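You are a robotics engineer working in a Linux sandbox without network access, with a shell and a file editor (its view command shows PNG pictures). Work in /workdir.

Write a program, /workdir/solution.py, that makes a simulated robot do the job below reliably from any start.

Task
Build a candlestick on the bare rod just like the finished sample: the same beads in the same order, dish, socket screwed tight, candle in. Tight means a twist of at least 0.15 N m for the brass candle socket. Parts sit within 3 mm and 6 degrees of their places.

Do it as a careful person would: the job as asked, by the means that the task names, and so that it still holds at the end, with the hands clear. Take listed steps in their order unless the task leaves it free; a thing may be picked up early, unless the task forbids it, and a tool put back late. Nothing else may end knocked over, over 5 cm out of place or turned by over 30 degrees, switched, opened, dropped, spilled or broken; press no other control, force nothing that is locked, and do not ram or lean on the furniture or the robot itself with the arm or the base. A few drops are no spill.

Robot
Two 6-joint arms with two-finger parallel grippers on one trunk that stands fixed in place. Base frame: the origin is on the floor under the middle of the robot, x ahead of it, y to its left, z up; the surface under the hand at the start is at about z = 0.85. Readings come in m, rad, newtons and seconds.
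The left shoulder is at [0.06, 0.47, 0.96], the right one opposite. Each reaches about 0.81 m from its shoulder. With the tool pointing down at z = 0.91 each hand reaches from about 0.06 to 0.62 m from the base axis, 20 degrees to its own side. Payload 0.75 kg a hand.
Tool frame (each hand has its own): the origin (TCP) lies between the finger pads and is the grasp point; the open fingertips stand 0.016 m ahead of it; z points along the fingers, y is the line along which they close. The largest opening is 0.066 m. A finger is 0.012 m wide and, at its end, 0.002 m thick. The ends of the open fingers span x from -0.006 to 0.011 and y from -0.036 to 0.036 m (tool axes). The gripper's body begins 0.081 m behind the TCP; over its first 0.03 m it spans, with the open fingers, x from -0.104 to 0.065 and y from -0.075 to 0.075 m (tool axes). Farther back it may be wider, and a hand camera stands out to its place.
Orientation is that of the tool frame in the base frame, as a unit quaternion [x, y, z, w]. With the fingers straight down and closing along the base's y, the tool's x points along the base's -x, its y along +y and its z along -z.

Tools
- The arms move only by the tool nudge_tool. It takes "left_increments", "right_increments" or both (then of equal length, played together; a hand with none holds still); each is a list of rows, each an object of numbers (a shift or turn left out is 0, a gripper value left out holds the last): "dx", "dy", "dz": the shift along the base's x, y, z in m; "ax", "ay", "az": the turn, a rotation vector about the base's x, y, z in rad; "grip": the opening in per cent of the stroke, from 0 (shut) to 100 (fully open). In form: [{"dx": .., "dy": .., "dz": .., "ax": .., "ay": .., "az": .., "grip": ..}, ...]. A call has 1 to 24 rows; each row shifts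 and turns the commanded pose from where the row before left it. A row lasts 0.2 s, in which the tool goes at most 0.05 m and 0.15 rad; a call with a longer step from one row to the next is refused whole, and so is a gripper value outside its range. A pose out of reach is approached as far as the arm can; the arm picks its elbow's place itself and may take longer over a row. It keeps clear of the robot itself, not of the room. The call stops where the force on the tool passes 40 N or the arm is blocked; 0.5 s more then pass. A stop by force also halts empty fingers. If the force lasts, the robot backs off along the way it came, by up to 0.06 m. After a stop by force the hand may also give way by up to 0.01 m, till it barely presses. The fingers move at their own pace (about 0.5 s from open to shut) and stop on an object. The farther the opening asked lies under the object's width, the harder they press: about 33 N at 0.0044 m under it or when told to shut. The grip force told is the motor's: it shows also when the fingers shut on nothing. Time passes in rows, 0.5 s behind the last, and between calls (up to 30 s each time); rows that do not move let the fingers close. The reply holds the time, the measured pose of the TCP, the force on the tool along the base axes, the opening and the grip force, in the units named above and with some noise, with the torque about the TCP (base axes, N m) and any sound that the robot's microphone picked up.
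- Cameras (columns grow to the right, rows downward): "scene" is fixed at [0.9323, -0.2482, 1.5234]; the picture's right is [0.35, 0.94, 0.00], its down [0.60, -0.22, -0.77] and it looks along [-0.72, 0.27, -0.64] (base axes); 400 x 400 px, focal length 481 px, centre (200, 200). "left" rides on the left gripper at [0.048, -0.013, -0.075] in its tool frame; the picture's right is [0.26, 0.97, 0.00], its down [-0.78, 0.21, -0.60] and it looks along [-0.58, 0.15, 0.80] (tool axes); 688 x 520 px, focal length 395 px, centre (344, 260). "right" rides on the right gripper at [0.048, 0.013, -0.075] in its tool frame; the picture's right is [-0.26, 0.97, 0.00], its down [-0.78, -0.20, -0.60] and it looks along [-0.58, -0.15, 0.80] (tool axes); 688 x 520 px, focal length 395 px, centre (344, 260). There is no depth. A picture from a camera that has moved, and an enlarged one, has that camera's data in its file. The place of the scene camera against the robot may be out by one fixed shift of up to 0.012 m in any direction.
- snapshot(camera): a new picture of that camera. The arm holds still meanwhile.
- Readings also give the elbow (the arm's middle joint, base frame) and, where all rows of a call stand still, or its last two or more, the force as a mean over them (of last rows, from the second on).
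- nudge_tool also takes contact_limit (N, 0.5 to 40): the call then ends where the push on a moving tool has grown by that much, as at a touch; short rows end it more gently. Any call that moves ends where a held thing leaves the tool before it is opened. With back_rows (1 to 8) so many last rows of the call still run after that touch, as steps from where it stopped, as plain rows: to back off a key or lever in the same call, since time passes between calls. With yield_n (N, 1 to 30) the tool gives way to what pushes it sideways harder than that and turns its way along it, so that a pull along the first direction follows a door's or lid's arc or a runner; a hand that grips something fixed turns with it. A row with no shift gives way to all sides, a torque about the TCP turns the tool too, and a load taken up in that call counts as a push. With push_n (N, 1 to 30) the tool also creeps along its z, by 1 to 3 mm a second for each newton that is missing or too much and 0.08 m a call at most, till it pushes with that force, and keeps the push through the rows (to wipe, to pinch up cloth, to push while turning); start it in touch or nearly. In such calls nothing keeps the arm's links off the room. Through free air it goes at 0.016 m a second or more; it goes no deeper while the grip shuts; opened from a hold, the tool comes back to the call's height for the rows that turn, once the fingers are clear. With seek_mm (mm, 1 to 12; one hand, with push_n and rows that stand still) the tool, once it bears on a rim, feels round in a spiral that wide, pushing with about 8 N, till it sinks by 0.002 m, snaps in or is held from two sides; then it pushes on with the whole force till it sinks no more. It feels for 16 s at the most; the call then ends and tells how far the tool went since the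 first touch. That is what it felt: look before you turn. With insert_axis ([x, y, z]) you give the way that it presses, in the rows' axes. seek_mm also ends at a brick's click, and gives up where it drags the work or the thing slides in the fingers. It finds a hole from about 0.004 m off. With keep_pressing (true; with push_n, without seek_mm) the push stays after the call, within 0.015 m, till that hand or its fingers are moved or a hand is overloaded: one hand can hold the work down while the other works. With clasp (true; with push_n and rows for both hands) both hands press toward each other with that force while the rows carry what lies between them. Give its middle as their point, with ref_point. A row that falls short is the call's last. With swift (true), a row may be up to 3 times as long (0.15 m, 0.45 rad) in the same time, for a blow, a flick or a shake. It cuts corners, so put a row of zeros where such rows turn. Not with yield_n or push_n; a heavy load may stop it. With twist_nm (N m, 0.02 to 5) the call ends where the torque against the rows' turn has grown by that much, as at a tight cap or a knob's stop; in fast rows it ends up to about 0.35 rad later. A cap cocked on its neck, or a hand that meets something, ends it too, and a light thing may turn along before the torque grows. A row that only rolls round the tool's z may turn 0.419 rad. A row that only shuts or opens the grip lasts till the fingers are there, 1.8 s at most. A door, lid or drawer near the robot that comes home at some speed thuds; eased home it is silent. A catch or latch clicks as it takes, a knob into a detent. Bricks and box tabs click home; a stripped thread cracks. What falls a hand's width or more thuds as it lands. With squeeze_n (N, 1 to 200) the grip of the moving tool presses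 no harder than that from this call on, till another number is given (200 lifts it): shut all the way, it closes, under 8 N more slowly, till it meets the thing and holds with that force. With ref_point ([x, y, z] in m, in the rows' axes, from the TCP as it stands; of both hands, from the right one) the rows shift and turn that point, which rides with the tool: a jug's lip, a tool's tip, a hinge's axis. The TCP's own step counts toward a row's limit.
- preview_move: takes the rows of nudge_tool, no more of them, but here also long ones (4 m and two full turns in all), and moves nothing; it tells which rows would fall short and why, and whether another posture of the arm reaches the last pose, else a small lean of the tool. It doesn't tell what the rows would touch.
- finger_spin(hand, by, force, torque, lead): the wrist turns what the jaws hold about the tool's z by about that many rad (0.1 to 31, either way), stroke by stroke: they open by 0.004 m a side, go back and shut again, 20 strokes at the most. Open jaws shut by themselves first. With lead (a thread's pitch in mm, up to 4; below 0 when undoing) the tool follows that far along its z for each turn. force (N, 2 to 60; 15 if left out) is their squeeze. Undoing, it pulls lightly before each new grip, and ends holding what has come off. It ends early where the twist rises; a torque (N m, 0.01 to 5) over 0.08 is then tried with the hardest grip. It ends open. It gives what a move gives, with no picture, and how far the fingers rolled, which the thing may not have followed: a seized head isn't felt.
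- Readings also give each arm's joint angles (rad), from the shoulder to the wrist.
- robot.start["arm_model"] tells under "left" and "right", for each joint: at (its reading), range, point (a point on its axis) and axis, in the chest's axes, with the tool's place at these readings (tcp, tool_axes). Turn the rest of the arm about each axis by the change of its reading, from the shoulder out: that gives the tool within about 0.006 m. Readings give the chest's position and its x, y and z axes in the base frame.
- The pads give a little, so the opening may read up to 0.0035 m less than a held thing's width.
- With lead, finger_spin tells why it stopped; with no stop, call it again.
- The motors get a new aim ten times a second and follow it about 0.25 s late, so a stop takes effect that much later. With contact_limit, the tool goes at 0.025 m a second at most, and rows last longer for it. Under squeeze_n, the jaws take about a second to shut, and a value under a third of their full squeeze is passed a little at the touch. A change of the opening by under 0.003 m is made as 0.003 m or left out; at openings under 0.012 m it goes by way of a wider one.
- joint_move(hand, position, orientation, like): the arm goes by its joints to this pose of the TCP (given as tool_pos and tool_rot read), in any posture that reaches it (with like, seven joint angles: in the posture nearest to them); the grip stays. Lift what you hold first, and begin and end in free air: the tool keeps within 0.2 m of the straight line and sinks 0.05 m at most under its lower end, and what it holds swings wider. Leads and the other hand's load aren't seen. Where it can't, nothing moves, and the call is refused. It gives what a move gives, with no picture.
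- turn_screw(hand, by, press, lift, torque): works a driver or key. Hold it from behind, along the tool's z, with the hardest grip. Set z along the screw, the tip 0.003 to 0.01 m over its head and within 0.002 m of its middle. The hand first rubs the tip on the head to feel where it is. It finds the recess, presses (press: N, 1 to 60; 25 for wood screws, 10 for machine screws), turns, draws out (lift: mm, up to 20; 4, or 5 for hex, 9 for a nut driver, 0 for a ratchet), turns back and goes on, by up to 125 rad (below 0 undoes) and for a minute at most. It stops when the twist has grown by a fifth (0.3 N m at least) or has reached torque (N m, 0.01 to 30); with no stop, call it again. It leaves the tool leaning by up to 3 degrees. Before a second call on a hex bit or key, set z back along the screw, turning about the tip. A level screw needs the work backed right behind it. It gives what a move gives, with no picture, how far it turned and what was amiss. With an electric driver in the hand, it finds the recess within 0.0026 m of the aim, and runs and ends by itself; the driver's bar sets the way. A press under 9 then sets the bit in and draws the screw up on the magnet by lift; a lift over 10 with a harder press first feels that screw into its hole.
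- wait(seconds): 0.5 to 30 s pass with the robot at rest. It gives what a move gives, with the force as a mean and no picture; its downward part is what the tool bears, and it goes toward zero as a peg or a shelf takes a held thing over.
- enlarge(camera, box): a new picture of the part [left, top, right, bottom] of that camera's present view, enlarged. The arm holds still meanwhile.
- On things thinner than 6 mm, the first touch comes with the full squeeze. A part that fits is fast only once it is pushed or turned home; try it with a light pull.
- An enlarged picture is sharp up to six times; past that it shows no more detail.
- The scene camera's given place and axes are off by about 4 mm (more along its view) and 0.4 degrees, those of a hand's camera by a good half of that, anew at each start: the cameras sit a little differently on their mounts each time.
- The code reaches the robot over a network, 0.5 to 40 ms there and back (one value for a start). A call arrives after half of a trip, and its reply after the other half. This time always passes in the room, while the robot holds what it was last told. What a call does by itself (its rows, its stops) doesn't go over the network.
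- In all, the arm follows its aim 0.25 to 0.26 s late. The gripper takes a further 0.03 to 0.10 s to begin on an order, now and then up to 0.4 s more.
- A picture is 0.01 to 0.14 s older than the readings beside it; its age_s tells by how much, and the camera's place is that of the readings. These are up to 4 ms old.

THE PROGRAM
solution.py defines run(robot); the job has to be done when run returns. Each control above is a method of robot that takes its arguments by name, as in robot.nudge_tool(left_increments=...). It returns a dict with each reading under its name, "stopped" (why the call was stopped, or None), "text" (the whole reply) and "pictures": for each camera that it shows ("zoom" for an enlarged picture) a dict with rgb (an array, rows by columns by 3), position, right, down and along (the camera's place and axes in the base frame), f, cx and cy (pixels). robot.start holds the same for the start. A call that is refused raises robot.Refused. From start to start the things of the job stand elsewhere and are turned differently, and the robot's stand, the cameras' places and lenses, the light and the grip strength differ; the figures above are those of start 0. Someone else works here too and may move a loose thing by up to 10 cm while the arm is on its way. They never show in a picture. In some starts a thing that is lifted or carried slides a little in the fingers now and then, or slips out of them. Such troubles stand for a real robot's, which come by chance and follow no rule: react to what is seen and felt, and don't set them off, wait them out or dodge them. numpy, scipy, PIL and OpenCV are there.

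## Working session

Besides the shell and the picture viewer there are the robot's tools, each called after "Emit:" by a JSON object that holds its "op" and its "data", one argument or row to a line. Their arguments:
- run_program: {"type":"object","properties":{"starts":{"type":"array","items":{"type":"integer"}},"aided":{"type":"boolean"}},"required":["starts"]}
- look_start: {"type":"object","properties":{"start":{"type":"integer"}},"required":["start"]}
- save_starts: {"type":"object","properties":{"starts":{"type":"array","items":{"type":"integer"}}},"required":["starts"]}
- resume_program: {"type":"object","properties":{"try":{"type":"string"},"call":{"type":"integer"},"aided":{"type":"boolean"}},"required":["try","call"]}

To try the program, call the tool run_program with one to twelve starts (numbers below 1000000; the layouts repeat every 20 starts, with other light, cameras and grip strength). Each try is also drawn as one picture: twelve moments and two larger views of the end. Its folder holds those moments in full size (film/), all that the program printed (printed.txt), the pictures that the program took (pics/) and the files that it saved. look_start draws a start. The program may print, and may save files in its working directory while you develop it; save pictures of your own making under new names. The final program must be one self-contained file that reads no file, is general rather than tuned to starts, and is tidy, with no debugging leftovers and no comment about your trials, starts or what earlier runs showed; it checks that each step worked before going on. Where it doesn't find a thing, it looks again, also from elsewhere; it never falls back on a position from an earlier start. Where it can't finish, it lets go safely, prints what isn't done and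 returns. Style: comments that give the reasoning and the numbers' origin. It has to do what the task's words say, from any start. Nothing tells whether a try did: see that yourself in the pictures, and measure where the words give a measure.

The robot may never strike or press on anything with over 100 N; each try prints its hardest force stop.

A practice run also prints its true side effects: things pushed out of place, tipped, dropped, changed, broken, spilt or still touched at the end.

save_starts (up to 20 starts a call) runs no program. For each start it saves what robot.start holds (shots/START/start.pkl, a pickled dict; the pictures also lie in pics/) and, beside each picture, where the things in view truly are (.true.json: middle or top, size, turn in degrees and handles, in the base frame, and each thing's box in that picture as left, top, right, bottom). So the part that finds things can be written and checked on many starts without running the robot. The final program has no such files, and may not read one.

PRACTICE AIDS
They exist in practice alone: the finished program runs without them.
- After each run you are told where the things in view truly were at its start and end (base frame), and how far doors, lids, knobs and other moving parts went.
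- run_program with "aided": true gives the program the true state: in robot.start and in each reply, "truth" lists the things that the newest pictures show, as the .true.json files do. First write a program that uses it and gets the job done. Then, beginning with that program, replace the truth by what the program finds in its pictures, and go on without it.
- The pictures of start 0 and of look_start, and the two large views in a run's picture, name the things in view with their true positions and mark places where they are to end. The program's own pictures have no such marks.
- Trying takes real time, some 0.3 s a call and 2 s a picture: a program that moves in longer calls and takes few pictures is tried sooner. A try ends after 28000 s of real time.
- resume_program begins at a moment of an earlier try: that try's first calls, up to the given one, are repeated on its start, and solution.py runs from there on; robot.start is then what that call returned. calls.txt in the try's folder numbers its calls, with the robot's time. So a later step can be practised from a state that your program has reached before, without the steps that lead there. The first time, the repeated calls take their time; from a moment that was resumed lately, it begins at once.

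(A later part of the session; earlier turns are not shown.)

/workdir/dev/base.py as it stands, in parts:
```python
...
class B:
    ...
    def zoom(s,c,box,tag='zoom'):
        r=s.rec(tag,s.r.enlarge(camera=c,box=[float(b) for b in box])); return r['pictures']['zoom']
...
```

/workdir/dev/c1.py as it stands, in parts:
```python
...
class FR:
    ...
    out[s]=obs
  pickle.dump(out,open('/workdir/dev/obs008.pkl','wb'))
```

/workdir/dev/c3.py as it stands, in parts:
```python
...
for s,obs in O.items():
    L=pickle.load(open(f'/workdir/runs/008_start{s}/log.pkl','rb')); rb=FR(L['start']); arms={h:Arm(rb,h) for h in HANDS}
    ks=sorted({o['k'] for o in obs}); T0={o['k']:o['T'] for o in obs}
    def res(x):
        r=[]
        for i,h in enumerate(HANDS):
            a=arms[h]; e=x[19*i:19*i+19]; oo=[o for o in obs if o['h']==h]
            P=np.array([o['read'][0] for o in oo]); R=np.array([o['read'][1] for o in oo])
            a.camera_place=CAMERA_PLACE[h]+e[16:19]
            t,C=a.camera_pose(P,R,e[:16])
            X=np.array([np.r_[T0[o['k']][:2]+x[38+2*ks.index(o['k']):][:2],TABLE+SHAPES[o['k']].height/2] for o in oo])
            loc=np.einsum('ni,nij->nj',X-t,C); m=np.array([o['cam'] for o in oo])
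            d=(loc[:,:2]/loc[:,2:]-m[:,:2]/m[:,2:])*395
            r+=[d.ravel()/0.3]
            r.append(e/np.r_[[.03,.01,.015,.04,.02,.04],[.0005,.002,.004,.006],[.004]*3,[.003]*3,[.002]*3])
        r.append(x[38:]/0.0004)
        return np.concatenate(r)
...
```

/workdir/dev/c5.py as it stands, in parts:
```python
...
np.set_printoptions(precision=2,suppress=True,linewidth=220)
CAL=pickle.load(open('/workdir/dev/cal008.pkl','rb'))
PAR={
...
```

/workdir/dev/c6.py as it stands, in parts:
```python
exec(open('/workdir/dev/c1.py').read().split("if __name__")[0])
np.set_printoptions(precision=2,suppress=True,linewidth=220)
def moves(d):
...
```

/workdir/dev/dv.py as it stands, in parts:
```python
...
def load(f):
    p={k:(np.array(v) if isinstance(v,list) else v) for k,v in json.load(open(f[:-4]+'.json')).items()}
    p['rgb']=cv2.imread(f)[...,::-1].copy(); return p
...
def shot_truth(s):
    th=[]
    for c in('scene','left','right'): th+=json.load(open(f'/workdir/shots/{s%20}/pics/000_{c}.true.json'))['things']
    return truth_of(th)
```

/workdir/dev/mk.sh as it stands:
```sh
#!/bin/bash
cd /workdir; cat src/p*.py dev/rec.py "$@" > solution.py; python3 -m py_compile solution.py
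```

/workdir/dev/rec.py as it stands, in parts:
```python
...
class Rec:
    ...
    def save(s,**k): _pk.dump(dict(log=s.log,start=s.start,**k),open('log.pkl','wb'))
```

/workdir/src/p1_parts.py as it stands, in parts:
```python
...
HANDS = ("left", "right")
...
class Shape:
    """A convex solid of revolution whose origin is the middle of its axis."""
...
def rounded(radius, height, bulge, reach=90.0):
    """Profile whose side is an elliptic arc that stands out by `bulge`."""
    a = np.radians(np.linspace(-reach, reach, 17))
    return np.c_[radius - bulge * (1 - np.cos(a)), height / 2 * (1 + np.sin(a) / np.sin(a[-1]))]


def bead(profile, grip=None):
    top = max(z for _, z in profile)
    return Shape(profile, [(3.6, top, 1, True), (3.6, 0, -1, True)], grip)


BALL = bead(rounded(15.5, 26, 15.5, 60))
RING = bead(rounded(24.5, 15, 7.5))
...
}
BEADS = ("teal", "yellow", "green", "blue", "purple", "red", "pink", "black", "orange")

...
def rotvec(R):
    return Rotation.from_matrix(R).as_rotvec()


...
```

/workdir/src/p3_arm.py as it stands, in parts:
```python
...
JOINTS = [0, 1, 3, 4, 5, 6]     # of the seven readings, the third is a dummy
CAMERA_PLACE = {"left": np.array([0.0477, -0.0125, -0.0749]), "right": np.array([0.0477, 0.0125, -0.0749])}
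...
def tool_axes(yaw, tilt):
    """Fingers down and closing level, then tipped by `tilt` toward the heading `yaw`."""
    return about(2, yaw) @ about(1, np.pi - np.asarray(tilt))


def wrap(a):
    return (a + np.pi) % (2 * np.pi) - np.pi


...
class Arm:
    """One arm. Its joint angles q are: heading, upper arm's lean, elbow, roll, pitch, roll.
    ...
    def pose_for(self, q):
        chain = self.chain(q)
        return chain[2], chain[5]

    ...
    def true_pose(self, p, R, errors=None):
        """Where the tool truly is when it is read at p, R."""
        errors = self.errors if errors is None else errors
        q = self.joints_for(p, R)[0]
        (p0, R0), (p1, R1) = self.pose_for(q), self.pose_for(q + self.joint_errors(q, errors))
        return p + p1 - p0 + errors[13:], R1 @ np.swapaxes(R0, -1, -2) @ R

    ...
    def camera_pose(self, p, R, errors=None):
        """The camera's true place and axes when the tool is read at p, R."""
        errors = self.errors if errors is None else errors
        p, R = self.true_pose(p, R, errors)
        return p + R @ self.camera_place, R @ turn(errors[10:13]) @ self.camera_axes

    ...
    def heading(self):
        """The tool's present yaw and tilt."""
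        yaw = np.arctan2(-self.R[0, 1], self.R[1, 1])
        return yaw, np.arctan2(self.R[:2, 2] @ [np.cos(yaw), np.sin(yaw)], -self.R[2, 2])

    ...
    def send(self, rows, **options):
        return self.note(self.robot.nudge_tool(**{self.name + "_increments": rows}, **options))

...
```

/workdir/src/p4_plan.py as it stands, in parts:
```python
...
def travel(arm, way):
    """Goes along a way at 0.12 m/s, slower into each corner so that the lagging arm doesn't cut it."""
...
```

```bash
cd /workdir; cat > dev/c7.py <<'E'
exec(open('/workdir/dev/c6.py').read().split("if __name__=='__main__':\n  for s in (3,5,10,17):\n    M")[0])
np.set_printoptions(precision=1,suppress=True,linewidth=220,formatter={'float':lambda x:'%5.1f'%x})
r=moves('/workdir/runs/008_start5')['right']
L=pickle.load(open('/workdir/runs/008_start5/log.pkl','rb')); A=Arm(FR(L['start']),'right')
for a,b in list(zip(r[:-1],r[1:]))[19:56]:
    if b['n']>3: print('--'); continue
    print(b['call'][0],wrap(b['qc']-a['qc'])*1e3,wrap(b['qj']-a['qj'])*1e3,wrap(b['q']-a['q'])*1e3,(b['p']-a['p'])*1e3,(A.pose_for(b['qj'])[0]-A.pose_for(a['qj'])[0])*1e3)
print([e['text'] for e in L['log'] if e['call']=='nudge_tool'][40][:900])
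E
python3 dev/c7.py
```

```text
--
n [  0.3 -29.7  -8.5  -0.5  -0.4   0.3] [ -2.0   0.0 -16.0   6.0  -2.0  -2.0] [ -1.1  -0.3 -17.6   3.3  -0.8  -2.1] [  3.3   2.1   6.5] [  3.1   2.2   5.9]
n [  1.6   0.0  14.7  -5.9  12.2  -0.3] [ -2.0  -2.0   0.0  -9.0   9.0   0.0] [  1.1  -1.5   2.7  -9.9   6.5   4.1] [ -1.0  -2.2  -0.9] [ -0.5  -3.0   0.1]
n [  3.6  -1.3   2.2   0.0   0.0   0.0] [  2.0   0.0   5.0   5.0   0.0  -7.0] [  0.9   0.7   2.6   4.2   2.5  -8.3] [ -1.4   0.5  -1.3] [ -1.8   0.9  -1.7]
n [  0.6  -0.8 -13.9  -0.2  -0.1   0.0] [  2.0   0.0   0.0  -5.0   0.0   4.0] [  0.2  -0.3  -0.3  -0.1   0.6   0.2] [ -0.1   0.0   0.2] [  0.1  -0.2  -0.0]
n [ -0.0  -0.0  -2.1  -0.0  -0.0  -0.0] [  1.0  -3.0  -2.0   0.0   0.0   1.0] [  3.9  -2.3  -0.1  -4.0  -1.5   4.8] [ -0.3   0.6   0.9] [ -0.1   0.4   1.8]
w [  0.0   0.0   0.0   0.0   0.0   0.0] [  0.0   0.0   0.0   0.0   0.0   0.0] [  0.5  -1.1   0.2  -0.5  -1.0   0.6] [  0.0   0.1   0.4] [  0.0   0.0   0.0]
--
n [  2.4   4.9  -0.7   0.1   0.0  -0.1] [  4.0   5.0  -2.0   0.0   0.0   0.0] [  2.9   4.2  -0.9   0.5  -1.3   1.0] [ -0.1   1.4  -1.3] [ -0.3   1.7  -1.3]
w [  0.0   0.0   0.0   0.0   0.0   0.0] [  0.0   0.0   0.0   0.0  -1.0   2.0] [  0.6   0.6  -0.4  -0.0  -0.2   0.6] [  0.0   0.3  -0.1] [  0.2   0.1   0.0]
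--
n [  0.3 -41.4  22.7   8.3  -8.1   7.6] [  4.0   2.0   3.0   0.0  -2.0  14.0] [  2.5   1.7   3.2  -0.8  -2.1  16.0] [ -1.0   0.4  -1.8] [ -1.8   0.8  -1.9]
n [ -6.0 -17.8   7.8   7.1  -6.3 -11.1] [  0.0 -20.0   9.0   0.0  -8.0  -4.0] [  0.1 -21.2   9.7   2.9 -10.7  -5.5] [ -1.2  -1.2   7.2] [ -0.7  -1.7   6.8]
n [ -1.9  31.2   3.4   0.1  -0.4  -0.0] [ -2.0  -1.0  11.0   5.0 -11.0  -2.0] [ -2.5  -1.2  13.4   4.6 -11.5  -1.3] [  0.0  -0.6  -3.7] [ -0.1  -0.1  -3.0]
n [ -1.2 -34.2 -21.3  -0.2   0.7  -0.0] [ -2.0  -4.0 -13.0   4.0   6.0  -3.0] [ -1.0  -3.0 -15.4   1.4   7.8  -3.9] [  0.7   1.0   6.4] [  0.6   0.8   6.1]
n [ -0.1  37.1   1.5  -4.1   7.7   1.7] [ -1.0   0.0  -1.0  -4.0   3.0   0.0] [ -2.7  -0.0  -1.6  -2.3   4.7   1.6] [  1.4  -1.3   0.4] [  1.0  -0.9   0.3]
n [  5.1   7.0  12.3   0.1   3.4  -0.0] [  1.0   4.0   3.0   0.0   7.0   3.0] [  1.9   3.2   4.2  -0.6   5.8   0.8] [ -1.3  -1.2  -3.3] [ -1.0  -1.3  -3.3]
w [  0.0   0.0   0.0   0.0   0.0   0.0] [  0.0   0.0   2.0   0.0   0.0   0.0] [  0.3  -0.6   2.5  -0.2  -1.8   0.7] [ -0.2  -0.1  -0.5] [ -0.1  -0.4  -0.7]
--
n [ 16.9  -6.2  20.2 -24.2 -25.8  22.3] [  8.0  -5.0  20.0 -21.0 -21.0  12.0] [  8.3  -6.6  18.8 -17.2 -20.3  10.6] [ -0.4  -0.8  -3.1] [  0.3  -1.4  -4.1]
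n [  2.0  37.7  -0.1   0.6   0.0  -0.5] [  6.0   0.0   5.0  -1.0  -2.0   3.0] [  4.8   0.6   3.0  -3.7  -1.0   5.4] [ -1.2   0.3  -1.1] [ -2.2   0.6  -1.5]
n [ -6.3   0.0 -13.3  -0.2  -0.2   0.0] [  0.0   3.0  -2.0   0.0   0.0   0.0] [  0.1   3.4   0.2   0.3  -1.7   0.0] [  0.2   0.4  -1.4] [  0.4   0.5  -0.6]
n [ -0.4 -39.2  -1.8  -0.5  -0.1   0.4] [  0.0  -3.0  -5.0  -4.0   0.0   4.0] [ -0.6  -3.8  -6.2  -3.1   2.3   2.8] [  1.2   0.2   3.3] [  1.3   0.4   2.6]
n [  8.1  36.8  12.3   0.7   0.3  -0.4] [  3.0  -2.0   2.0   0.0   0.0  -2.0] [  4.9  -1.0   1.9  -0.0  -1.0  -0.8] [ -1.7   0.9  -0.2] [ -1.3   0.2   0.2]
n [ -9.2   1.4   1.7   0.0   0.0   0.0] [ -3.0   2.0   3.0   0.0   0.0   0.0] [ -3.6   0.0   5.3   0.6  -1.4  -0.9] [  0.4  -1.6  -1.6] [  0.5  -1.2  -1.7]
w [  0.0   0.0   0.0   0.0   0.0   0.0] [  0.0   0.0   2.0   0.0   0.0   0.0] [ -0.0   1.4  -0.1  -1.7   1.0   3.1] [  0.2  -0.3  -0.5] [ -0.3  -0.4  -0.6]
--
n [ -0.6 -42.0  -0.8  -0.6   0.1   0.4] [ -1.0 -10.0  -2.0   0.0  -3.0   7.0] [ -1.8 -10.6  -0.8   1.3  -0.9   5.2] [ -0.2  -0.7   5.0] [  0.4  -0.3   5.2]
n [ -0.3  37.3   9.4   0.6   0.2  -0.3] [  0.0   0.0   4.0   1.0  -6.0  -5.0] [  0.0  -0.9   4.4  -0.7  -7.4  -3.7] [  0.5   0.0  -0.8] [  0.3   0.2  -1.1]
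n [  6.7   0.9   2.5   0.0   0.0   0.0] [  3.0   3.0   0.0  -1.0   6.0   5.0] [  3.9   4.6  -1.8  -0.8   6.7   5.5] [ -1.3   1.2  -1.7] [ -1.4   0.7  -1.6]
n [ -7.8   0.1 -11.3  -0.1  -0.2  -0.0] [ -2.0   2.0   0.0   0.0   0.0  -3.0] [ -2.7   1.8  -0.0   0.7   0.9  -5.7] [  0.5  -0.9  -0.8] [  0.6  -0.7  -0.9]
n [ -0.3 -34.4  -1.7  -0.4  -0.2   0.3] [  0.0   0.0  -5.0   0.0   0.0   1.0] [  0.6   0.2  -4.9  -1.8  -2.0   4.0] [  1.3   0.5   1.6] [  1.0   0.4   1.7]
n [  0.0  -3.1  11.4   0.1   0.2   0.1] [ -1.0  -5.0   0.0   0.0  -2.0  -5.0] [ -3.4  -5.1   0.0   2.6  -2.0  -7.5] [  0.5  -0.9   2.4] [  0.2  -0.4   2.3]
w [  0.0   0.0   0.0   0.0   0.0   0.0] [  0.0   0.0   1.0   0.0   0.0   0.0] [  0.1  -1.1   1.1  -0.0  -0.0   0.1] [ -0.3  -0.1   0.1] [ -0.2  -0.1  -0.3]
--
n [-17.1 -46.5  -1.3  33.1 -18.9 -23.3] [ -8.0  -4.0  -7.0  28.0  -3.0 -17.0] [ -9.2  -2.3 -10.5  30.7  -1.4 -19.1] [  0.7   1.3   2.8] [  0.2   0.9   2.7]
n [ -3.2 -10.5  17.4   0.1 -14.5  -2.8] [  0.0 -12.0   2.0   0.0 -14.0   0.0] [ -1.3 -12.2   2.9   1.0 -14.4  -1.8] [  0.0   1.4   5.8] [ -0.4   1.8   6.1]
clock: 59.6
left_tool_pos: [0.3929, 0.0337, 0.9986]
left_tool_rot: [0.581, 0.8, -0.084, 0.124]
left_ft_force: [1.6, -1.5, 2.7]
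left_wrist_torque: [0.17, 0.06, -0.01]
left_gripper_width: 0.066
left_grasp_force: 0.0
left_joint angles: [0.883, 0.485, 0.0, 1.112, 0.105, 1.262, -0.393]
left_elbow: [0.182, 0.321, 1.197]
right_tool_pos: [0.2263, -0.3817, 1.1006]
right_tool_rot: [-0.199, 0.98, 0.002, 0.0]
right_ft_force: [0.3, -0.1, 0.6]
right_wrist_torque: [0.03, -0.01, -0.02]
right_gripper_width: 0.066
right_grasp_force: 0.0
right_joint angles: [0.485, -0.553, 0.0, 1.944, 0.003, 1.751, 0.084]
right_elbow: [-0.035, -0.5199, 1.247]
left joints allow a turn about the tool's z of: [2.618, -3.316]
chest position: [-0.0, -0.0001, 0.9601]
chest axes: [[1.0, 0.0, 0.0], [0.0, 1.0, 0.0], [0.0, 0.0, 1.0]]
```

```bash
cd /workdir; cat > dev/e6.py <<'E'
def run(robot):
    robot=Rec(robot)
    try:
        a=Arm(robot,'right'); g=np.array([.33,-.15,1.06,0.8,0.6])
        travel(a,[np.r_[a.p,a.heading()],g])
        def tag(t): robot.log[-1]['tag']=t
        for i in range(12): a.send([{'dz':0.0}]); tag('zero')
        for i in range(16): a.send([{'dz':0.00001*(-1)**i}]); tag('tiny')
        for i in range(12): a.send([{'dz':0.00001*(-1)**k} for k in range(10)]); tag('tiny10')
        for i in range(12): a.send([{'dz':0.00001*(-1)**i},{'dz':0.0},{'dz':0.0}]); tag('tiny+0')
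        for i in range(14): a.send([{'dz':-0.002}]); tag('down2')
        for i in range(14): a.send([{'dz':0.002}]); tag('up2')
        for i in range(8): a.send([{'dz':-0.002}]*5,contact_limit=15); tag('down10c')
        for i in range(8): a.send([{'dz':0.002}]*5); tag('up10')
    finally: robot.save()
E
dev/mk.sh dev/e6.py
```

```text
(no output)
```

Emit:
{"op": "run_program", "data": {
  "starts": [5]
}}

```text
start 5: the program ran to its end; ended at 111 s after 97 calls; force stops 0; side effects: none; picture: runs/009_start5/film.png
truly, at the start (base frame, m): candlestick foot middle [0.399, -0.013, 0.939], turned -88.0 degrees; teal cone bead middle [0.403, -0.217, 0.86], turned -94.0 degrees; yellow ball bead middle [0.308, 0.111, 0.863], turned 101.0 degrees; purple ring bead middle [0.497, -0.132, 0.857], turned 38.0 degrees; pink drum bead middle [0.322, 0.177, 0.861], turned 158.0 degrees; black disc bead middle [0.321, -0.129, 0.856], turned 95.0 degrees; orange spindle bead middle [0.379, 0.088, 0.86], turned -77.0 degrees; green ball bead middle [0.481, -0.317, 0.863], turned -12.0 degrees; grey drip dish middle [0.475, 0.101, 0.855], turned -102.0 degrees; cream candle middle [0.319, -0.279, 0.89], turned 117.0 degrees; brass candle socket middle [0.382, -0.295, 0.865], turned -65.0 degrees; finished sample candlestick middle [0.422, 0.211, 0.98], turned -81.0 degrees; blue ball bead middle [0.406, -0.13, 0.863], turned -90.0 degrees; candle block middle [0.488, -0.22, 0.862], turned -90.0 degrees; red ring bead middle [0.502, -0.02, 0.857], turned -90.0 degrees; clean paper cup middle [0.59, 0.235, 0.892], turned -95.0 degrees
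truly, at the end (base frame, m): candlestick foot middle [0.399, -0.013, 0.939], turned -88.0 degrees; teal cone bead middle [0.403, -0.217, 0.86], turned -94.0 degrees; yellow ball bead middle [0.308, 0.111, 0.863], turned 101.0 degrees; purple ring bead middle [0.497, -0.132, 0.857], turned 38.0 degrees; pink drum bead middle [0.322, 0.177, 0.861], turned 158.0 degrees; black disc bead middle [0.321, -0.129, 0.856], turned 95.0 degrees; orange spindle bead middle [0.379, 0.088, 0.86], turned -77.0 degrees; green ball bead middle [0.481, -0.317, 0.863], turned -12.0 degrees; grey drip dish middle [0.475, 0.101, 0.855], turned -102.0 degrees; cream candle middle [0.319, -0.279, 0.89], turned 117.0 degrees; brass candle socket middle [0.382, -0.295, 0.865], turned -65.0 degrees; finished sample candlestick middle [0.422, 0.211, 0.98], turned -81.0 degrees; blue ball bead middle [0.406, -0.13, 0.863], turned -90.0 degrees; candle block middle [0.488, -0.22, 0.862], turned -90.0 degrees; red ring bead middle [0.502, -0.02, 0.857], turned -90.0 degrees; clean paper cup middle [0.6, -0.05, 0.892], turned -80.0 degrees
```

```bash
cd /workdir; cat > dev/c8.py <<'E'
exec(open('/workdir/dev/dv.py').read())
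np.set_printoptions(precision=1,suppress=True,linewidth=220,formatter={'float':lambda x:'%5.1f'%x})
L=pickle.load(open('/workdir/runs/009_start5/log.pkl','rb')); lg=[e for e in L['log']]
p0=np.array(lg[0]['right_tool_pos']); R0=Rotation.from_quat(lg[0]['right_tool_rot']).as_matrix(); q0=np.array(lg[0]['right_joint angles'])
out=[]
for e in lg[1:]:
    out.append('%-7s'%e['tag']+str((e['right_tool_pos']-p0)*1e3)+str(np.round((e['right_joint angles']-q0)[JOINTS]*1e3).astype(int))+('S' if e['stopped'] else ''))
n=(len(out)+1)//2
for a,b in zip(out[:n],out[n:]+['']): print('%-60s%s'%(a,b))
E
python3 dev/c8.py
```

```text
zero   [  0.0  -0.1  -0.1][0 0 0 0 0 0]                     tiny+0 [ -0.6  -2.5   3.7][ -4 -14   7   4  -3  -2]
zero   [  0.0  -0.2  -0.2][-2  0  0  2 -2  0]               tiny+0 [ -0.6  -2.5   3.7][ -4 -14   7   4  -3  -2]
zero   [ -0.1  -0.3  -0.3][-2  0  1  2 -2  0]               tiny+0 [ -0.6  -2.5   3.8][ -4 -14   7   4  -3  -2]
zero   [ -0.1  -0.4  -0.3][-2 -1  1  2 -2  0]               tiny+0 [ -0.6  -2.5   3.8][ -4 -15   7   4  -3  -2]
zero   [ -0.1  -0.5  -0.4][-2 -1  1  2 -2  0]               down2  [ -0.2  -2.2   4.1][ -4 -15   7   4  -8  -2]
zero   [ -0.3  -0.8  -0.7][-2 -1  3  2 -2  0]               down2  [ -0.4  -2.2   2.5][ -4 -15  12   4 -14   0]
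zero   [ -0.3  -0.9  -0.7][-2 -1  3  2 -2  0]               down2  [ -0.3  -2.0   1.0][ -4 -15  17   4 -22   0]
zero   [ -0.3  -1.0  -0.7][-2 -1  3  2 -2  0]               down2  [ -0.8  -2.8  -1.6][ -4 -15  26   2 -28   0]
zero   [ -0.3  -1.1  -0.7][-2 -1  3  2 -2  0]               down2  [ -0.8  -2.5  -3.0][ -4 -15  31   2 -36   0]
zero   [ -0.4  -1.1  -0.7][-2 -1  3  2 -2  0]               down2  [ -0.9  -2.5  -4.1][ -4 -15  36   2 -42   0]
zero   [ -0.4  -1.2  -0.7][-2 -3  3  2 -2  0]               down2  [ -0.6  -2.2  -4.6][ -4 -15  38   2 -49   0]
zero   [ -0.4  -1.3  -0.7][-2 -3  5  2 -2  0]               down2  [ -0.7  -2.5  -7.0][ -4 -15  47   2 -57   0]
tiny   [ -0.4  -1.3  -0.6][-2 -3  5  2 -2  0]               down2  [ -1.3  -3.1  -9.1][ -4 -15  54   2 -61   1]
tiny   [ -0.5  -1.3  -0.6][-2 -3  5  2 -2  0]               down2  [ -1.0  -2.8 -10.0][ -4 -15  57   2 -68   1]
tiny   [ -0.6  -1.3  -0.6][-2 -3  5  2 -3  0]               down2  [ -0.9  -2.6 -10.7][ -4 -15  61   0 -73   1]
tiny   [ -0.6  -1.4  -0.5][-2 -3  5  2 -3  0]               down2  [ -1.3  -2.8 -13.7][ -4 -14  71   0 -84   1]
tiny   [ -0.6  -1.4  -0.5][-2 -5  5  2 -3  0]               down2  [ -1.1  -3.0 -15.0][ -4 -14  75   0 -91   3]
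tiny   [ -0.6  -1.5  -0.4][-2 -5  5  2 -3  0]               down2  [ -1.4  -3.0 -16.5][ -4 -14  82   0 -98   3]
tiny   [ -0.6  -1.5  -0.4][-2 -5  5  2 -3  0]               up2    [ -1.5  -3.0 -16.7][ -4 -14  82   0 -98   3]
tiny   [ -0.6  -1.6  -0.3][-2 -5  5  2 -3  0]               up2    [ -1.9  -3.8 -17.6][ -4 -14  82   0 -91   3]
tiny   [ -0.6  -1.6  -0.3][-2 -5  5  2 -3  0]               up2    [ -2.7  -4.5 -17.9][ -4 -14  80   0 -84   3]
tiny   [ -0.6  -1.6  -0.2][-2 -5  7  2 -3  0]               up2    [ -3.0  -4.8 -17.9][ -4 -14  80   0 -80   3]
tiny   [ -0.6  -1.7  -0.2][-2 -5  7  2 -3  0]               up2    [ -3.0  -4.5 -16.1][ -4 -14  71   0 -70   3]
tiny   [ -0.6  -1.7  -0.1][-2 -5  7  2 -3  0]               up2    [ -3.2  -4.8 -15.8][ -4 -14  70   0 -66   3]
tiny   [ -0.6  -1.8  -0.1][-4 -7  7  2 -3  0]               up2    [ -2.8  -4.3 -12.8][ -2 -14  61   0 -57   3]
tiny   [ -0.6  -1.9  -0.1][-4 -7  7  2 -3  0]               up2    [ -2.7  -4.2 -11.3][ -2 -14  56   0 -52   3]
tiny   [ -0.6  -1.9   0.0][-4 -7  7  2 -3  0]               up2    [ -2.5  -3.9  -9.3][ -2 -14  49   0 -45   3]
tiny   [ -0.6  -1.9   0.1][-4 -7  7  2 -3  0]               up2    [ -2.3  -3.9  -7.3][ -2 -14  42   0 -36   3]
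tiny10 [ -0.6  -2.0   0.3][-4 -7  7  2 -3  0]               up2    [ -2.2  -3.5  -6.1][ -2 -14  36   0 -31   3]
tiny10 [ -0.7  -2.0   0.7][-4 -8  7  2 -3  0]               up2    [ -1.8  -3.3  -3.4][ -2 -14  28   0 -24   3]
tiny10 [ -0.7  -2.1   1.0][-4 -8  7  2 -3  0]               up2    [ -1.8  -2.7  -1.4][ -2 -14  21   0 -17   3]
tiny10 [ -0.8  -2.1   1.2][-4 -8  7  2 -3  0]               up2    [ -2.2  -2.9   0.1][ -2 -14  15   0 -10   1]
tiny10 [ -0.8  -2.3   1.4][ -4 -10   7   2  -3   0]         down10c[ -1.4  -2.1  -3.2][ -2 -14  31   0 -33   1]
tiny10 [ -0.8  -2.3   1.7][ -4 -10   7   2  -3   0]         down10c[ -2.0  -2.4 -11.0][ -2 -14  59   0 -70   1]
tiny10 [ -0.8  -2.3   1.9][ -4 -10   7   2  -3   0]         down10c[ -2.2  -3.2 -18.5][  -2  -14   87   -1 -101    7]
tiny10 [ -0.6  -2.3   2.2][ -4 -12   7   2  -3   0]         down10c[ -2.5  -3.5 -27.4][  -2   -8  113   -1 -136    7]
tiny10 [ -0.6  -2.3   2.4][ -4 -12   7   4  -3   0]         down10c[ -1.9  -2.8 -37.7][  -2    2  138   -3 -169    8]
tiny10 [ -0.6  -2.3   2.6][ -4 -12   7   4  -3   0]         down10c[ -1.7  -2.9 -47.9][  -2   11  164   -7 -204   14]
tiny10 [ -0.6  -2.3   2.9][ -4 -12   7   4  -3   0]         down10c[ -1.5  -2.9 -58.1][  -4   23  186  -10 -241   17]
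tiny10 [ -0.6  -2.4   3.0][ -4 -14   7   4  -3   0]         down10c[ -1.3  -2.7 -67.3][  -2   35  207  -12 -272   21]
tiny+0 [ -0.6  -2.4   3.1][ -4 -14   7   4  -3   0]         up10   [ -3.6  -5.4 -69.8][  -2   35  206  -12 -251   19]
tiny+0 [ -0.7  -2.4   3.2][ -4 -14   7   4  -3  -2]         up10   [ -2.9  -4.6 -63.5][  -2   35  180  -10 -213   17]
tiny+0 [ -0.7  -2.4   3.2][ -4 -14   7   4  -3  -2]         up10   [ -2.7  -4.0 -56.1][  -2   32  155   -7 -180   12]
tiny+0 [ -0.7  -2.4   3.3][ -4 -14   7   4  -3  -2]         up10   [ -1.8  -3.4 -47.2][  -2   25  131   -7 -148   12]
tiny+0 [ -0.7  -2.4   3.4][ -4 -14   7   4  -3  -2]         up10   [ -1.4  -2.4 -36.7][  -2   20  101   -5 -113   10]
tiny+0 [ -0.7  -2.4   3.4][ -4 -14   7   4  -3  -2]         up10   [ -2.1  -2.7 -26.7][ -2   9  78  -3 -78   7]
tiny+0 [ -0.6  -2.5   3.6][ -4 -14   7   4  -3  -2]         up10   [ -1.5  -2.5 -16.9][ -2   4  49  -1 -45   5]
tiny+0 [ -0.6  -2.5   3.6][ -4 -14   7   4  -3  -2]         up10   [ -1.2  -1.9  -6.4][  0   0  17   0 -10   3]
```

```bash
cd /workdir; cat > dev/c9.py <<'E'
exec(open('/workdir/dev/dv.py').read())
S={'L':np.array([.06,.47]),'R':np.array([.06,-.47])}
for s in range(20):
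    T=shot_truth(s); st=pickle.load(open(f'/workdir/shots/{s}/start.pkl','rb'))
    d=lambda k:'%s %2.0f/%2.0f'%(k[:3],*[100*np.linalg.norm(T[k][:2]-S[h]) for h in 'LR']) if k in T else k[:3]+' --/--'
    print('%2d'%s,T['foot'][:2]*100,' '.join(d(k) for k in('foot','teal','yellow','purple','pink','black','orange','green','dish','socket','candle')))
E
python3 dev/c9.py
```

```text
 0 [35.   2.2] foo 53/57 tea 72/41 yel 50/52 pur 66/58 pin 34/75 bla 60/44 ora 42/67 gre 73/32 dis 51/71 soc 84/36 can 68/36
 1 [33.5  6.8] foo 49/60 tea 77/45 yel 32/72 pur 63/58 pin 30/80 bla 55/50 ora 41/69 gre 66/49 dis 47/75 soc 75/36 can 70/36
 2 [35.4  3.7] foo 52/59 tea 73/40 yel 39/66 pur 67/54 pin 31/72 bla 59/46 ora 44/68 gre 82/29 dis 51/72 soc 81/39 can 65/43
 3 [44.7 -7.8] foo 67/55 tea 80/37 yel 56/60 pur 78/59 pin 42/74 bla 72/42 ora 49/66 gre 95/42 dis 61/66 soc 101/49 can 82/45
 4 [32. -3.] foo 56/51 tea 86/28 yel 31/75 pur 75/52 pin 48/67 bla 64/40 ora 44/61 gre 71/33 dis 53/69 soc 84/39 can 78/31
 5 [39.9 -1.3] foo 59/57 tea 77/43 yel 44/63 pur 74/55 pin 39/70 bla 65/43 ora 50/64 gre 89/45 dis 56/71 soc 83/37 can 79/32
 6 [44.5  8. ] foo 55/67 tea 68/52 yel 51/60 pur 41/74 pin 40/82 bla 60/56 ora 48/76 gre 87/53 dis 55/82 soc 73/48 can 77/42
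 7 [40.6 -4.5] foo 62/55 tea 84/34 yel 54/62 pur 75/52 pin 60/69 bla 72/40 ora 63/44 gre 93/46 dis 39/68 soc 97/27 can 98/40
 8 [40.5 -3.2] foo 61/56 tea 80/32 yel 45/63 pur 73/53 pin 38/71 bla 52/54 ora 52/65 gre 92/34 dis 58/69 soc 76/40 can 69/41
 9 [30.3  9.8] foo 44/62 tea 71/42 yel 35/72 pur 60/58 pin 27/83 bla 52/52 ora 40/74 gre 65/40 dis 46/77 soc 64/46 can 78/29
10 [32.1  2.7] foo 51/56 tea 67/38 yel 41/64 pur 66/56 pin 33/72 bla 60/44 ora 44/68 gre 85/31 dis 51/69 soc 74/29 can 77/38
11 [36.5  6.3] foo 51/61 tea 65/42 yel 45/75 pur 66/64 pin 39/72 bla 56/50 ora 29/81 gre 68/51 dis 52/77 soc 84/51 can 81/39
12 [33.8 -2.3] foo 57/53 tea 72/35 yel 56/45 pur 72/51 pin 34/71 bla 64/40 ora 40/63 gre 77/38 dis 50/64 soc 89/41 can 88/31
13 [31.8 -6.7] foo 60/48 tea 78/30 yel 40/67 pur 72/51 pin 47/58 bla 68/36 ora 52/59 gre 91/37 dis 60/62 soc 83/36 can 87/22
14 [38.1  8.3] foo 50/64 tea 82/41 yel 30/85 pur 63/63 pin 35/78 bla 58/51 ora 42/72 gre 67/50 dis 48/76 soc 83/49 can 76/43
15 [34.6 -3.7] foo 58/52 tea 75/39 yel 42/59 pur 70/53 pin 36/68 bla 51/50 ora 45/62 gre 71/35 dis 52/66 soc 85/31 can 65/38
16 [37.5 -2.7] foo 59/54 tea 86/41 yel 46/61 pur 72/57 pin 36/72 bla 66/43 ora 52/65 gre 83/31 dis 59/67 soc 76/38 can 96/40
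17 [37.6  9.4] foo 49/65 tea 65/47 yel 36/73 pur 67/63 pin 29/83 bla 57/52 ora 44/75 gre 74/38 dis 52/77 soc 75/47 can 82/52
18 [39.5 -2. ] foo 59/56 tea 77/37 yel 54/52 pur 73/54 pin 39/69 bla 65/45 ora 49/65 gre 87/43 dis 56/72 soc 77/44 can 85/36
19 [34.8 -3.2] foo 58/52 tea 70/34 yel 56/46 pur 70/54 pin 34/72 bla 64/41 ora 46/60 gre 86/42 dis 53/65 soc 90/30 can 75/41
```

```bash
cd /workdir; python3 - <<'E'
import pickle,glob,cv2,json
for d in('008_start3','006_start0','005_start0','004_start0','007_start5'):
    try: L=pickle.load(open(f'runs/{d}/log.pkl','rb'))
    except Exception as e: print(d,e); continue
    lg=L['log'] if isinstance(L,dict) else L
    fs=sorted(glob.glob(f'runs/{d}/pics/*zoom.png'))
    es=[e for e in lg if e.get('call')=='enlarge']
    for e,f in list(zip(es,fs))[:4]: j=json.load(open(f[:-4]+'.json')); print(d,e['args'],cv2.imread(f).shape,j['f'],j['cx'],j['cy'])
E
```

```text
008_start3 {'camera': 'scene', 'box': [180.7, 180.3, 253.6, 253.2]} (400, 400, 3) 2714.8 105.9 108.1
008_start3 {'camera': 'scene', 'box': [75.0, 198.2, 141.7, 264.9]} (400, 400, 3) 2967.1 749.6 10.8
008_start3 {'camera': 'scene', 'box': [214.0, 145.5, 280.7, 212.1]} (400, 400, 3) 2967.1 -84.0 327.1
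008_start3 {'camera': 'scene', 'box': [186.3, 238.0, 253.0, 304.6]} (400, 400, 3) 2967.1 82.2 -227.6
```

```bash
cd /workdir; python3 - <<'E'
s=open('src/p1_parts.py').read()
a=s.index('BALL = bead'); b=s.index('BEADS = (')
s=s[:a]+'''BALL = bead(rounded(15.3, 26, 14.6, 60.4))
RING = bead(rounded(24.2, 14.7, 6.8, 85))
SHAPES = {
    "teal": bead([(24.1, 0), (24.85, 0.7), (24.85, 8.8), (12.8, 19.8)], grip=4.5),
    "yellow": BALL, "green": BALL, "blue": BALL,
    "purple": RING, "red": RING,
    "pink": bead([(15.8, 0), (16.75, 1), (16.75, 19.8), (15.8, 20.8)]),
    "black": bead([(22.2, 0), (23.3, 1), (23.3, 10.65), (22.2, 11.65)]),
    "orange": bead([(11.8, 0), (21.9, 5.75), (21.9, 13.9), (11.8, 19.6)]),
    "dish": Shape([(27.4, 0), (27.85, 0.5), (27.85, 8.2)], [(3.5, 3, 1, False), (24.3, 8.2, 1, False)]),
    "socket": Shape([(8.3, 0), (13.4, 6), (13.4, 29.6), (12.2, 30.8)], grip=16),
    "candle": Shape([(8.2, 0), (10.45, 2.3), (10.45, 68), (7.8, 76.3), (2.5, 80)], grip=50),
    "foot": Shape([(51.5, 0), (51.9, 2), (51.9, 14.9), (50.5, 17), (30, 22)]),
    "cup": Shape([(25, 0), (37, 83)]),
    "block": Shape([(28, 0), (28, 24)]),
}
'''+s[b:]
open('src/p1_parts.py','w').write(s)
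E
python3 dev/c1.py; cat > dev/c10.py <<'E'
exec(open('/workdir/dev/c1.py').read().split("if __name__")[0])
np.set_printoptions(precision=2,suppress=True,linewidth=220)
O=pickle.load(open('/workdir/dev/obs008.pkl','rb')); CAL=pickle.load(open('/workdir/dev/cal008.pkl','rb'))
rng=np.random.default_rng(0); SP=np.r_[[.02,.008,.012,.04,.02,.04],[.0003,.0015,.002,.005],[.004,.004,.002],[.003,.003,.002],[.002]*3]
for n in(3,4,5,7):
  E=[]
  for s,obs in O.items():
    L=pickle.load(open(f'/workdir/runs/008_start{s}/log.pkl','rb')); rb=FR(L['start'])
    for h in HANDS:
      a=Arm(rb,h); ns=sorted({o['n'] for o in obs if o['h']==h}); T=CAL[s]['T']; ks=sorted(T)
      sg=1 if h=='left' else -1
      G=np.array([[.38,0,1.06,-sg*.95,.6],[.33,sg*.2,.87,-sg*.7,.6],[.45,sg*.1,.87,-sg*.7,.6]]); P=G[:,:3]; R=tool_axes(G[:,3],G[:,4])
      for rep in range(4):
        use=rng.choice(ns,n,replace=False); oo=[o for o in obs if o['h']==h and o['n'] in use]
        PP=np.array([o['read'][0] for o in oo]); RR=np.array([o['read'][1] for o in oo]); m=np.array([o['cam'] for o in oo]); X0=np.array([T[o['k']] for o in oo])+np.r_[rng.normal(size=2)*0,0]; ix=[ks.index(o['k']) for o in oo]
        def res(x):
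            a.camera_place=CAMERA_PLACE[h]+x[16:19]; t,C=a.camera_pose(PP,RR,x[:16])
            X=X0+np.c_[x[19:].reshape(-1,2),np.zeros(len(ks))][ix]
            loc=np.einsum('ni,nij->nj',X-t,C)
            return np.r_[((loc[:,:2]/loc[:,2:]-m[:,:2]/m[:,2:])*395/0.3).ravel(),(np.linalg.norm(m,axis=1)/np.linalg.norm(loc,axis=1)-1)/0.01,x[:19]/SP,x[19:]/0.0003]
        x=least_squares(res,np.zeros(19+2*len(ks)),loss='soft_l1',x_scale=1e-3).x
        p1,R1=a.true_pose(P,R,x[:16]); p0,R0=a.true_pose(P,R,CAL[s][h][:16])
        E.append(np.r_[np.abs(p1-p0).max(0)*1e3,np.abs(rotvec(R1@np.swapaxes(R0,1,2))).max()*1e3,np.abs(x[16:19]-CAL[s][h][16:])*1e3])
  print(n,'median',np.median(E,0),'max',np.max(E,0))
E
python3 dev/c10.py
```

```text
3 120 3.8610334396362305
5 136 3.982767105102539
10 112 3.7354238033294678
17 116 3.8930773735046387
3 median [1.27 0.88 1.18 2.76 0.6  0.6  0.79] max [3.21 3.17 2.89 8.73 2.36 2.31 2.27]Traceback (most recent call last):
  File "/workdir/dev/c10.py", line 15, in <module>
    PP=np.array([o['read'][0] for o in oo]); RR=np.array([o['read'][1] for o in oo]); m=np.array([o['cam'] for o in oo]); X0=np.array([T[o['k']] for o in oo])+np.r_[rng.normal(size=2)*0,0]; ix=[ks.index(o['k']) for o in oo]
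                                                                                                                                       ~^^^^^^^^
KeyError: 'pink'
```

```bash
cd /workdir; python3 dev/c3.py >/dev/null; python3 dev/c10.py; python3 dev/c2.py | grep depth
```

```text
3 median [1.25 0.79 1.34 2.68 0.65 0.69 0.89] max [3.14 2.97 3.19 7.97 2.16 2.36 2.28]
4 median [0.44 0.63 0.73 1.99 0.44 0.31 0.62] max [1.99 3.9  2.12 7.59 1.67 1.65 1.73]
5 median [0.48 0.49 0.71 1.69 0.3  0.17 0.38] max [1.2  1.36 2.2  4.85 0.8  1.08 1.4 ]
7 median [0.38 0.36 0.43 1.27 0.16 0.15 0.3 ] max [1.51 1.52 1.57 3.19 0.7  0.88 1.24]
   depth %: {'black': '0.2±0.5', 'blue': '0.8±0.6', 'green': '2.2±2.3', 'orange': '0.5±1.0', 'pink': '-0.1±0.2', 'purple': '0.9±0.6', 'red': '1.3±0.3', 'teal': '0.6±0.6', 'yellow': '0.7±0.6'}
   depth %: {'black': '1.0±1.0', 'blue': '0.8±0.9', 'green': '3.3±1.5', 'orange': '0.5±0.2', 'pink': '0.1±0.5', 'purple': '0.6±0.8', 'red': '0.7±0.7', 'teal': '1.1±1.7', 'yellow': '0.7±0.6'}
   depth %: {'black': '0.3±0.6', 'blue': '0.7±0.5', 'green': '4.5±0.8', 'orange': '0.5±0.7', 'pink': '0.2±0.4', 'purple': '0.7±0.9', 'red': '1.1±1.0', 'teal': '1.1±0.7', 'yellow': '0.2±0.6'}
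   depth %: {'black': '0.1±0.3', 'blue': '0.7±0.4', 'green': '1.4±1.0', 'orange': '-0.2±0.7', 'pink': '-5.2±0.0', 'purple': '0.5±0.8', 'red': '1.0±0.4', 'teal': '0.3±1.2', 'yellow': '-0.4±0.7'}
```

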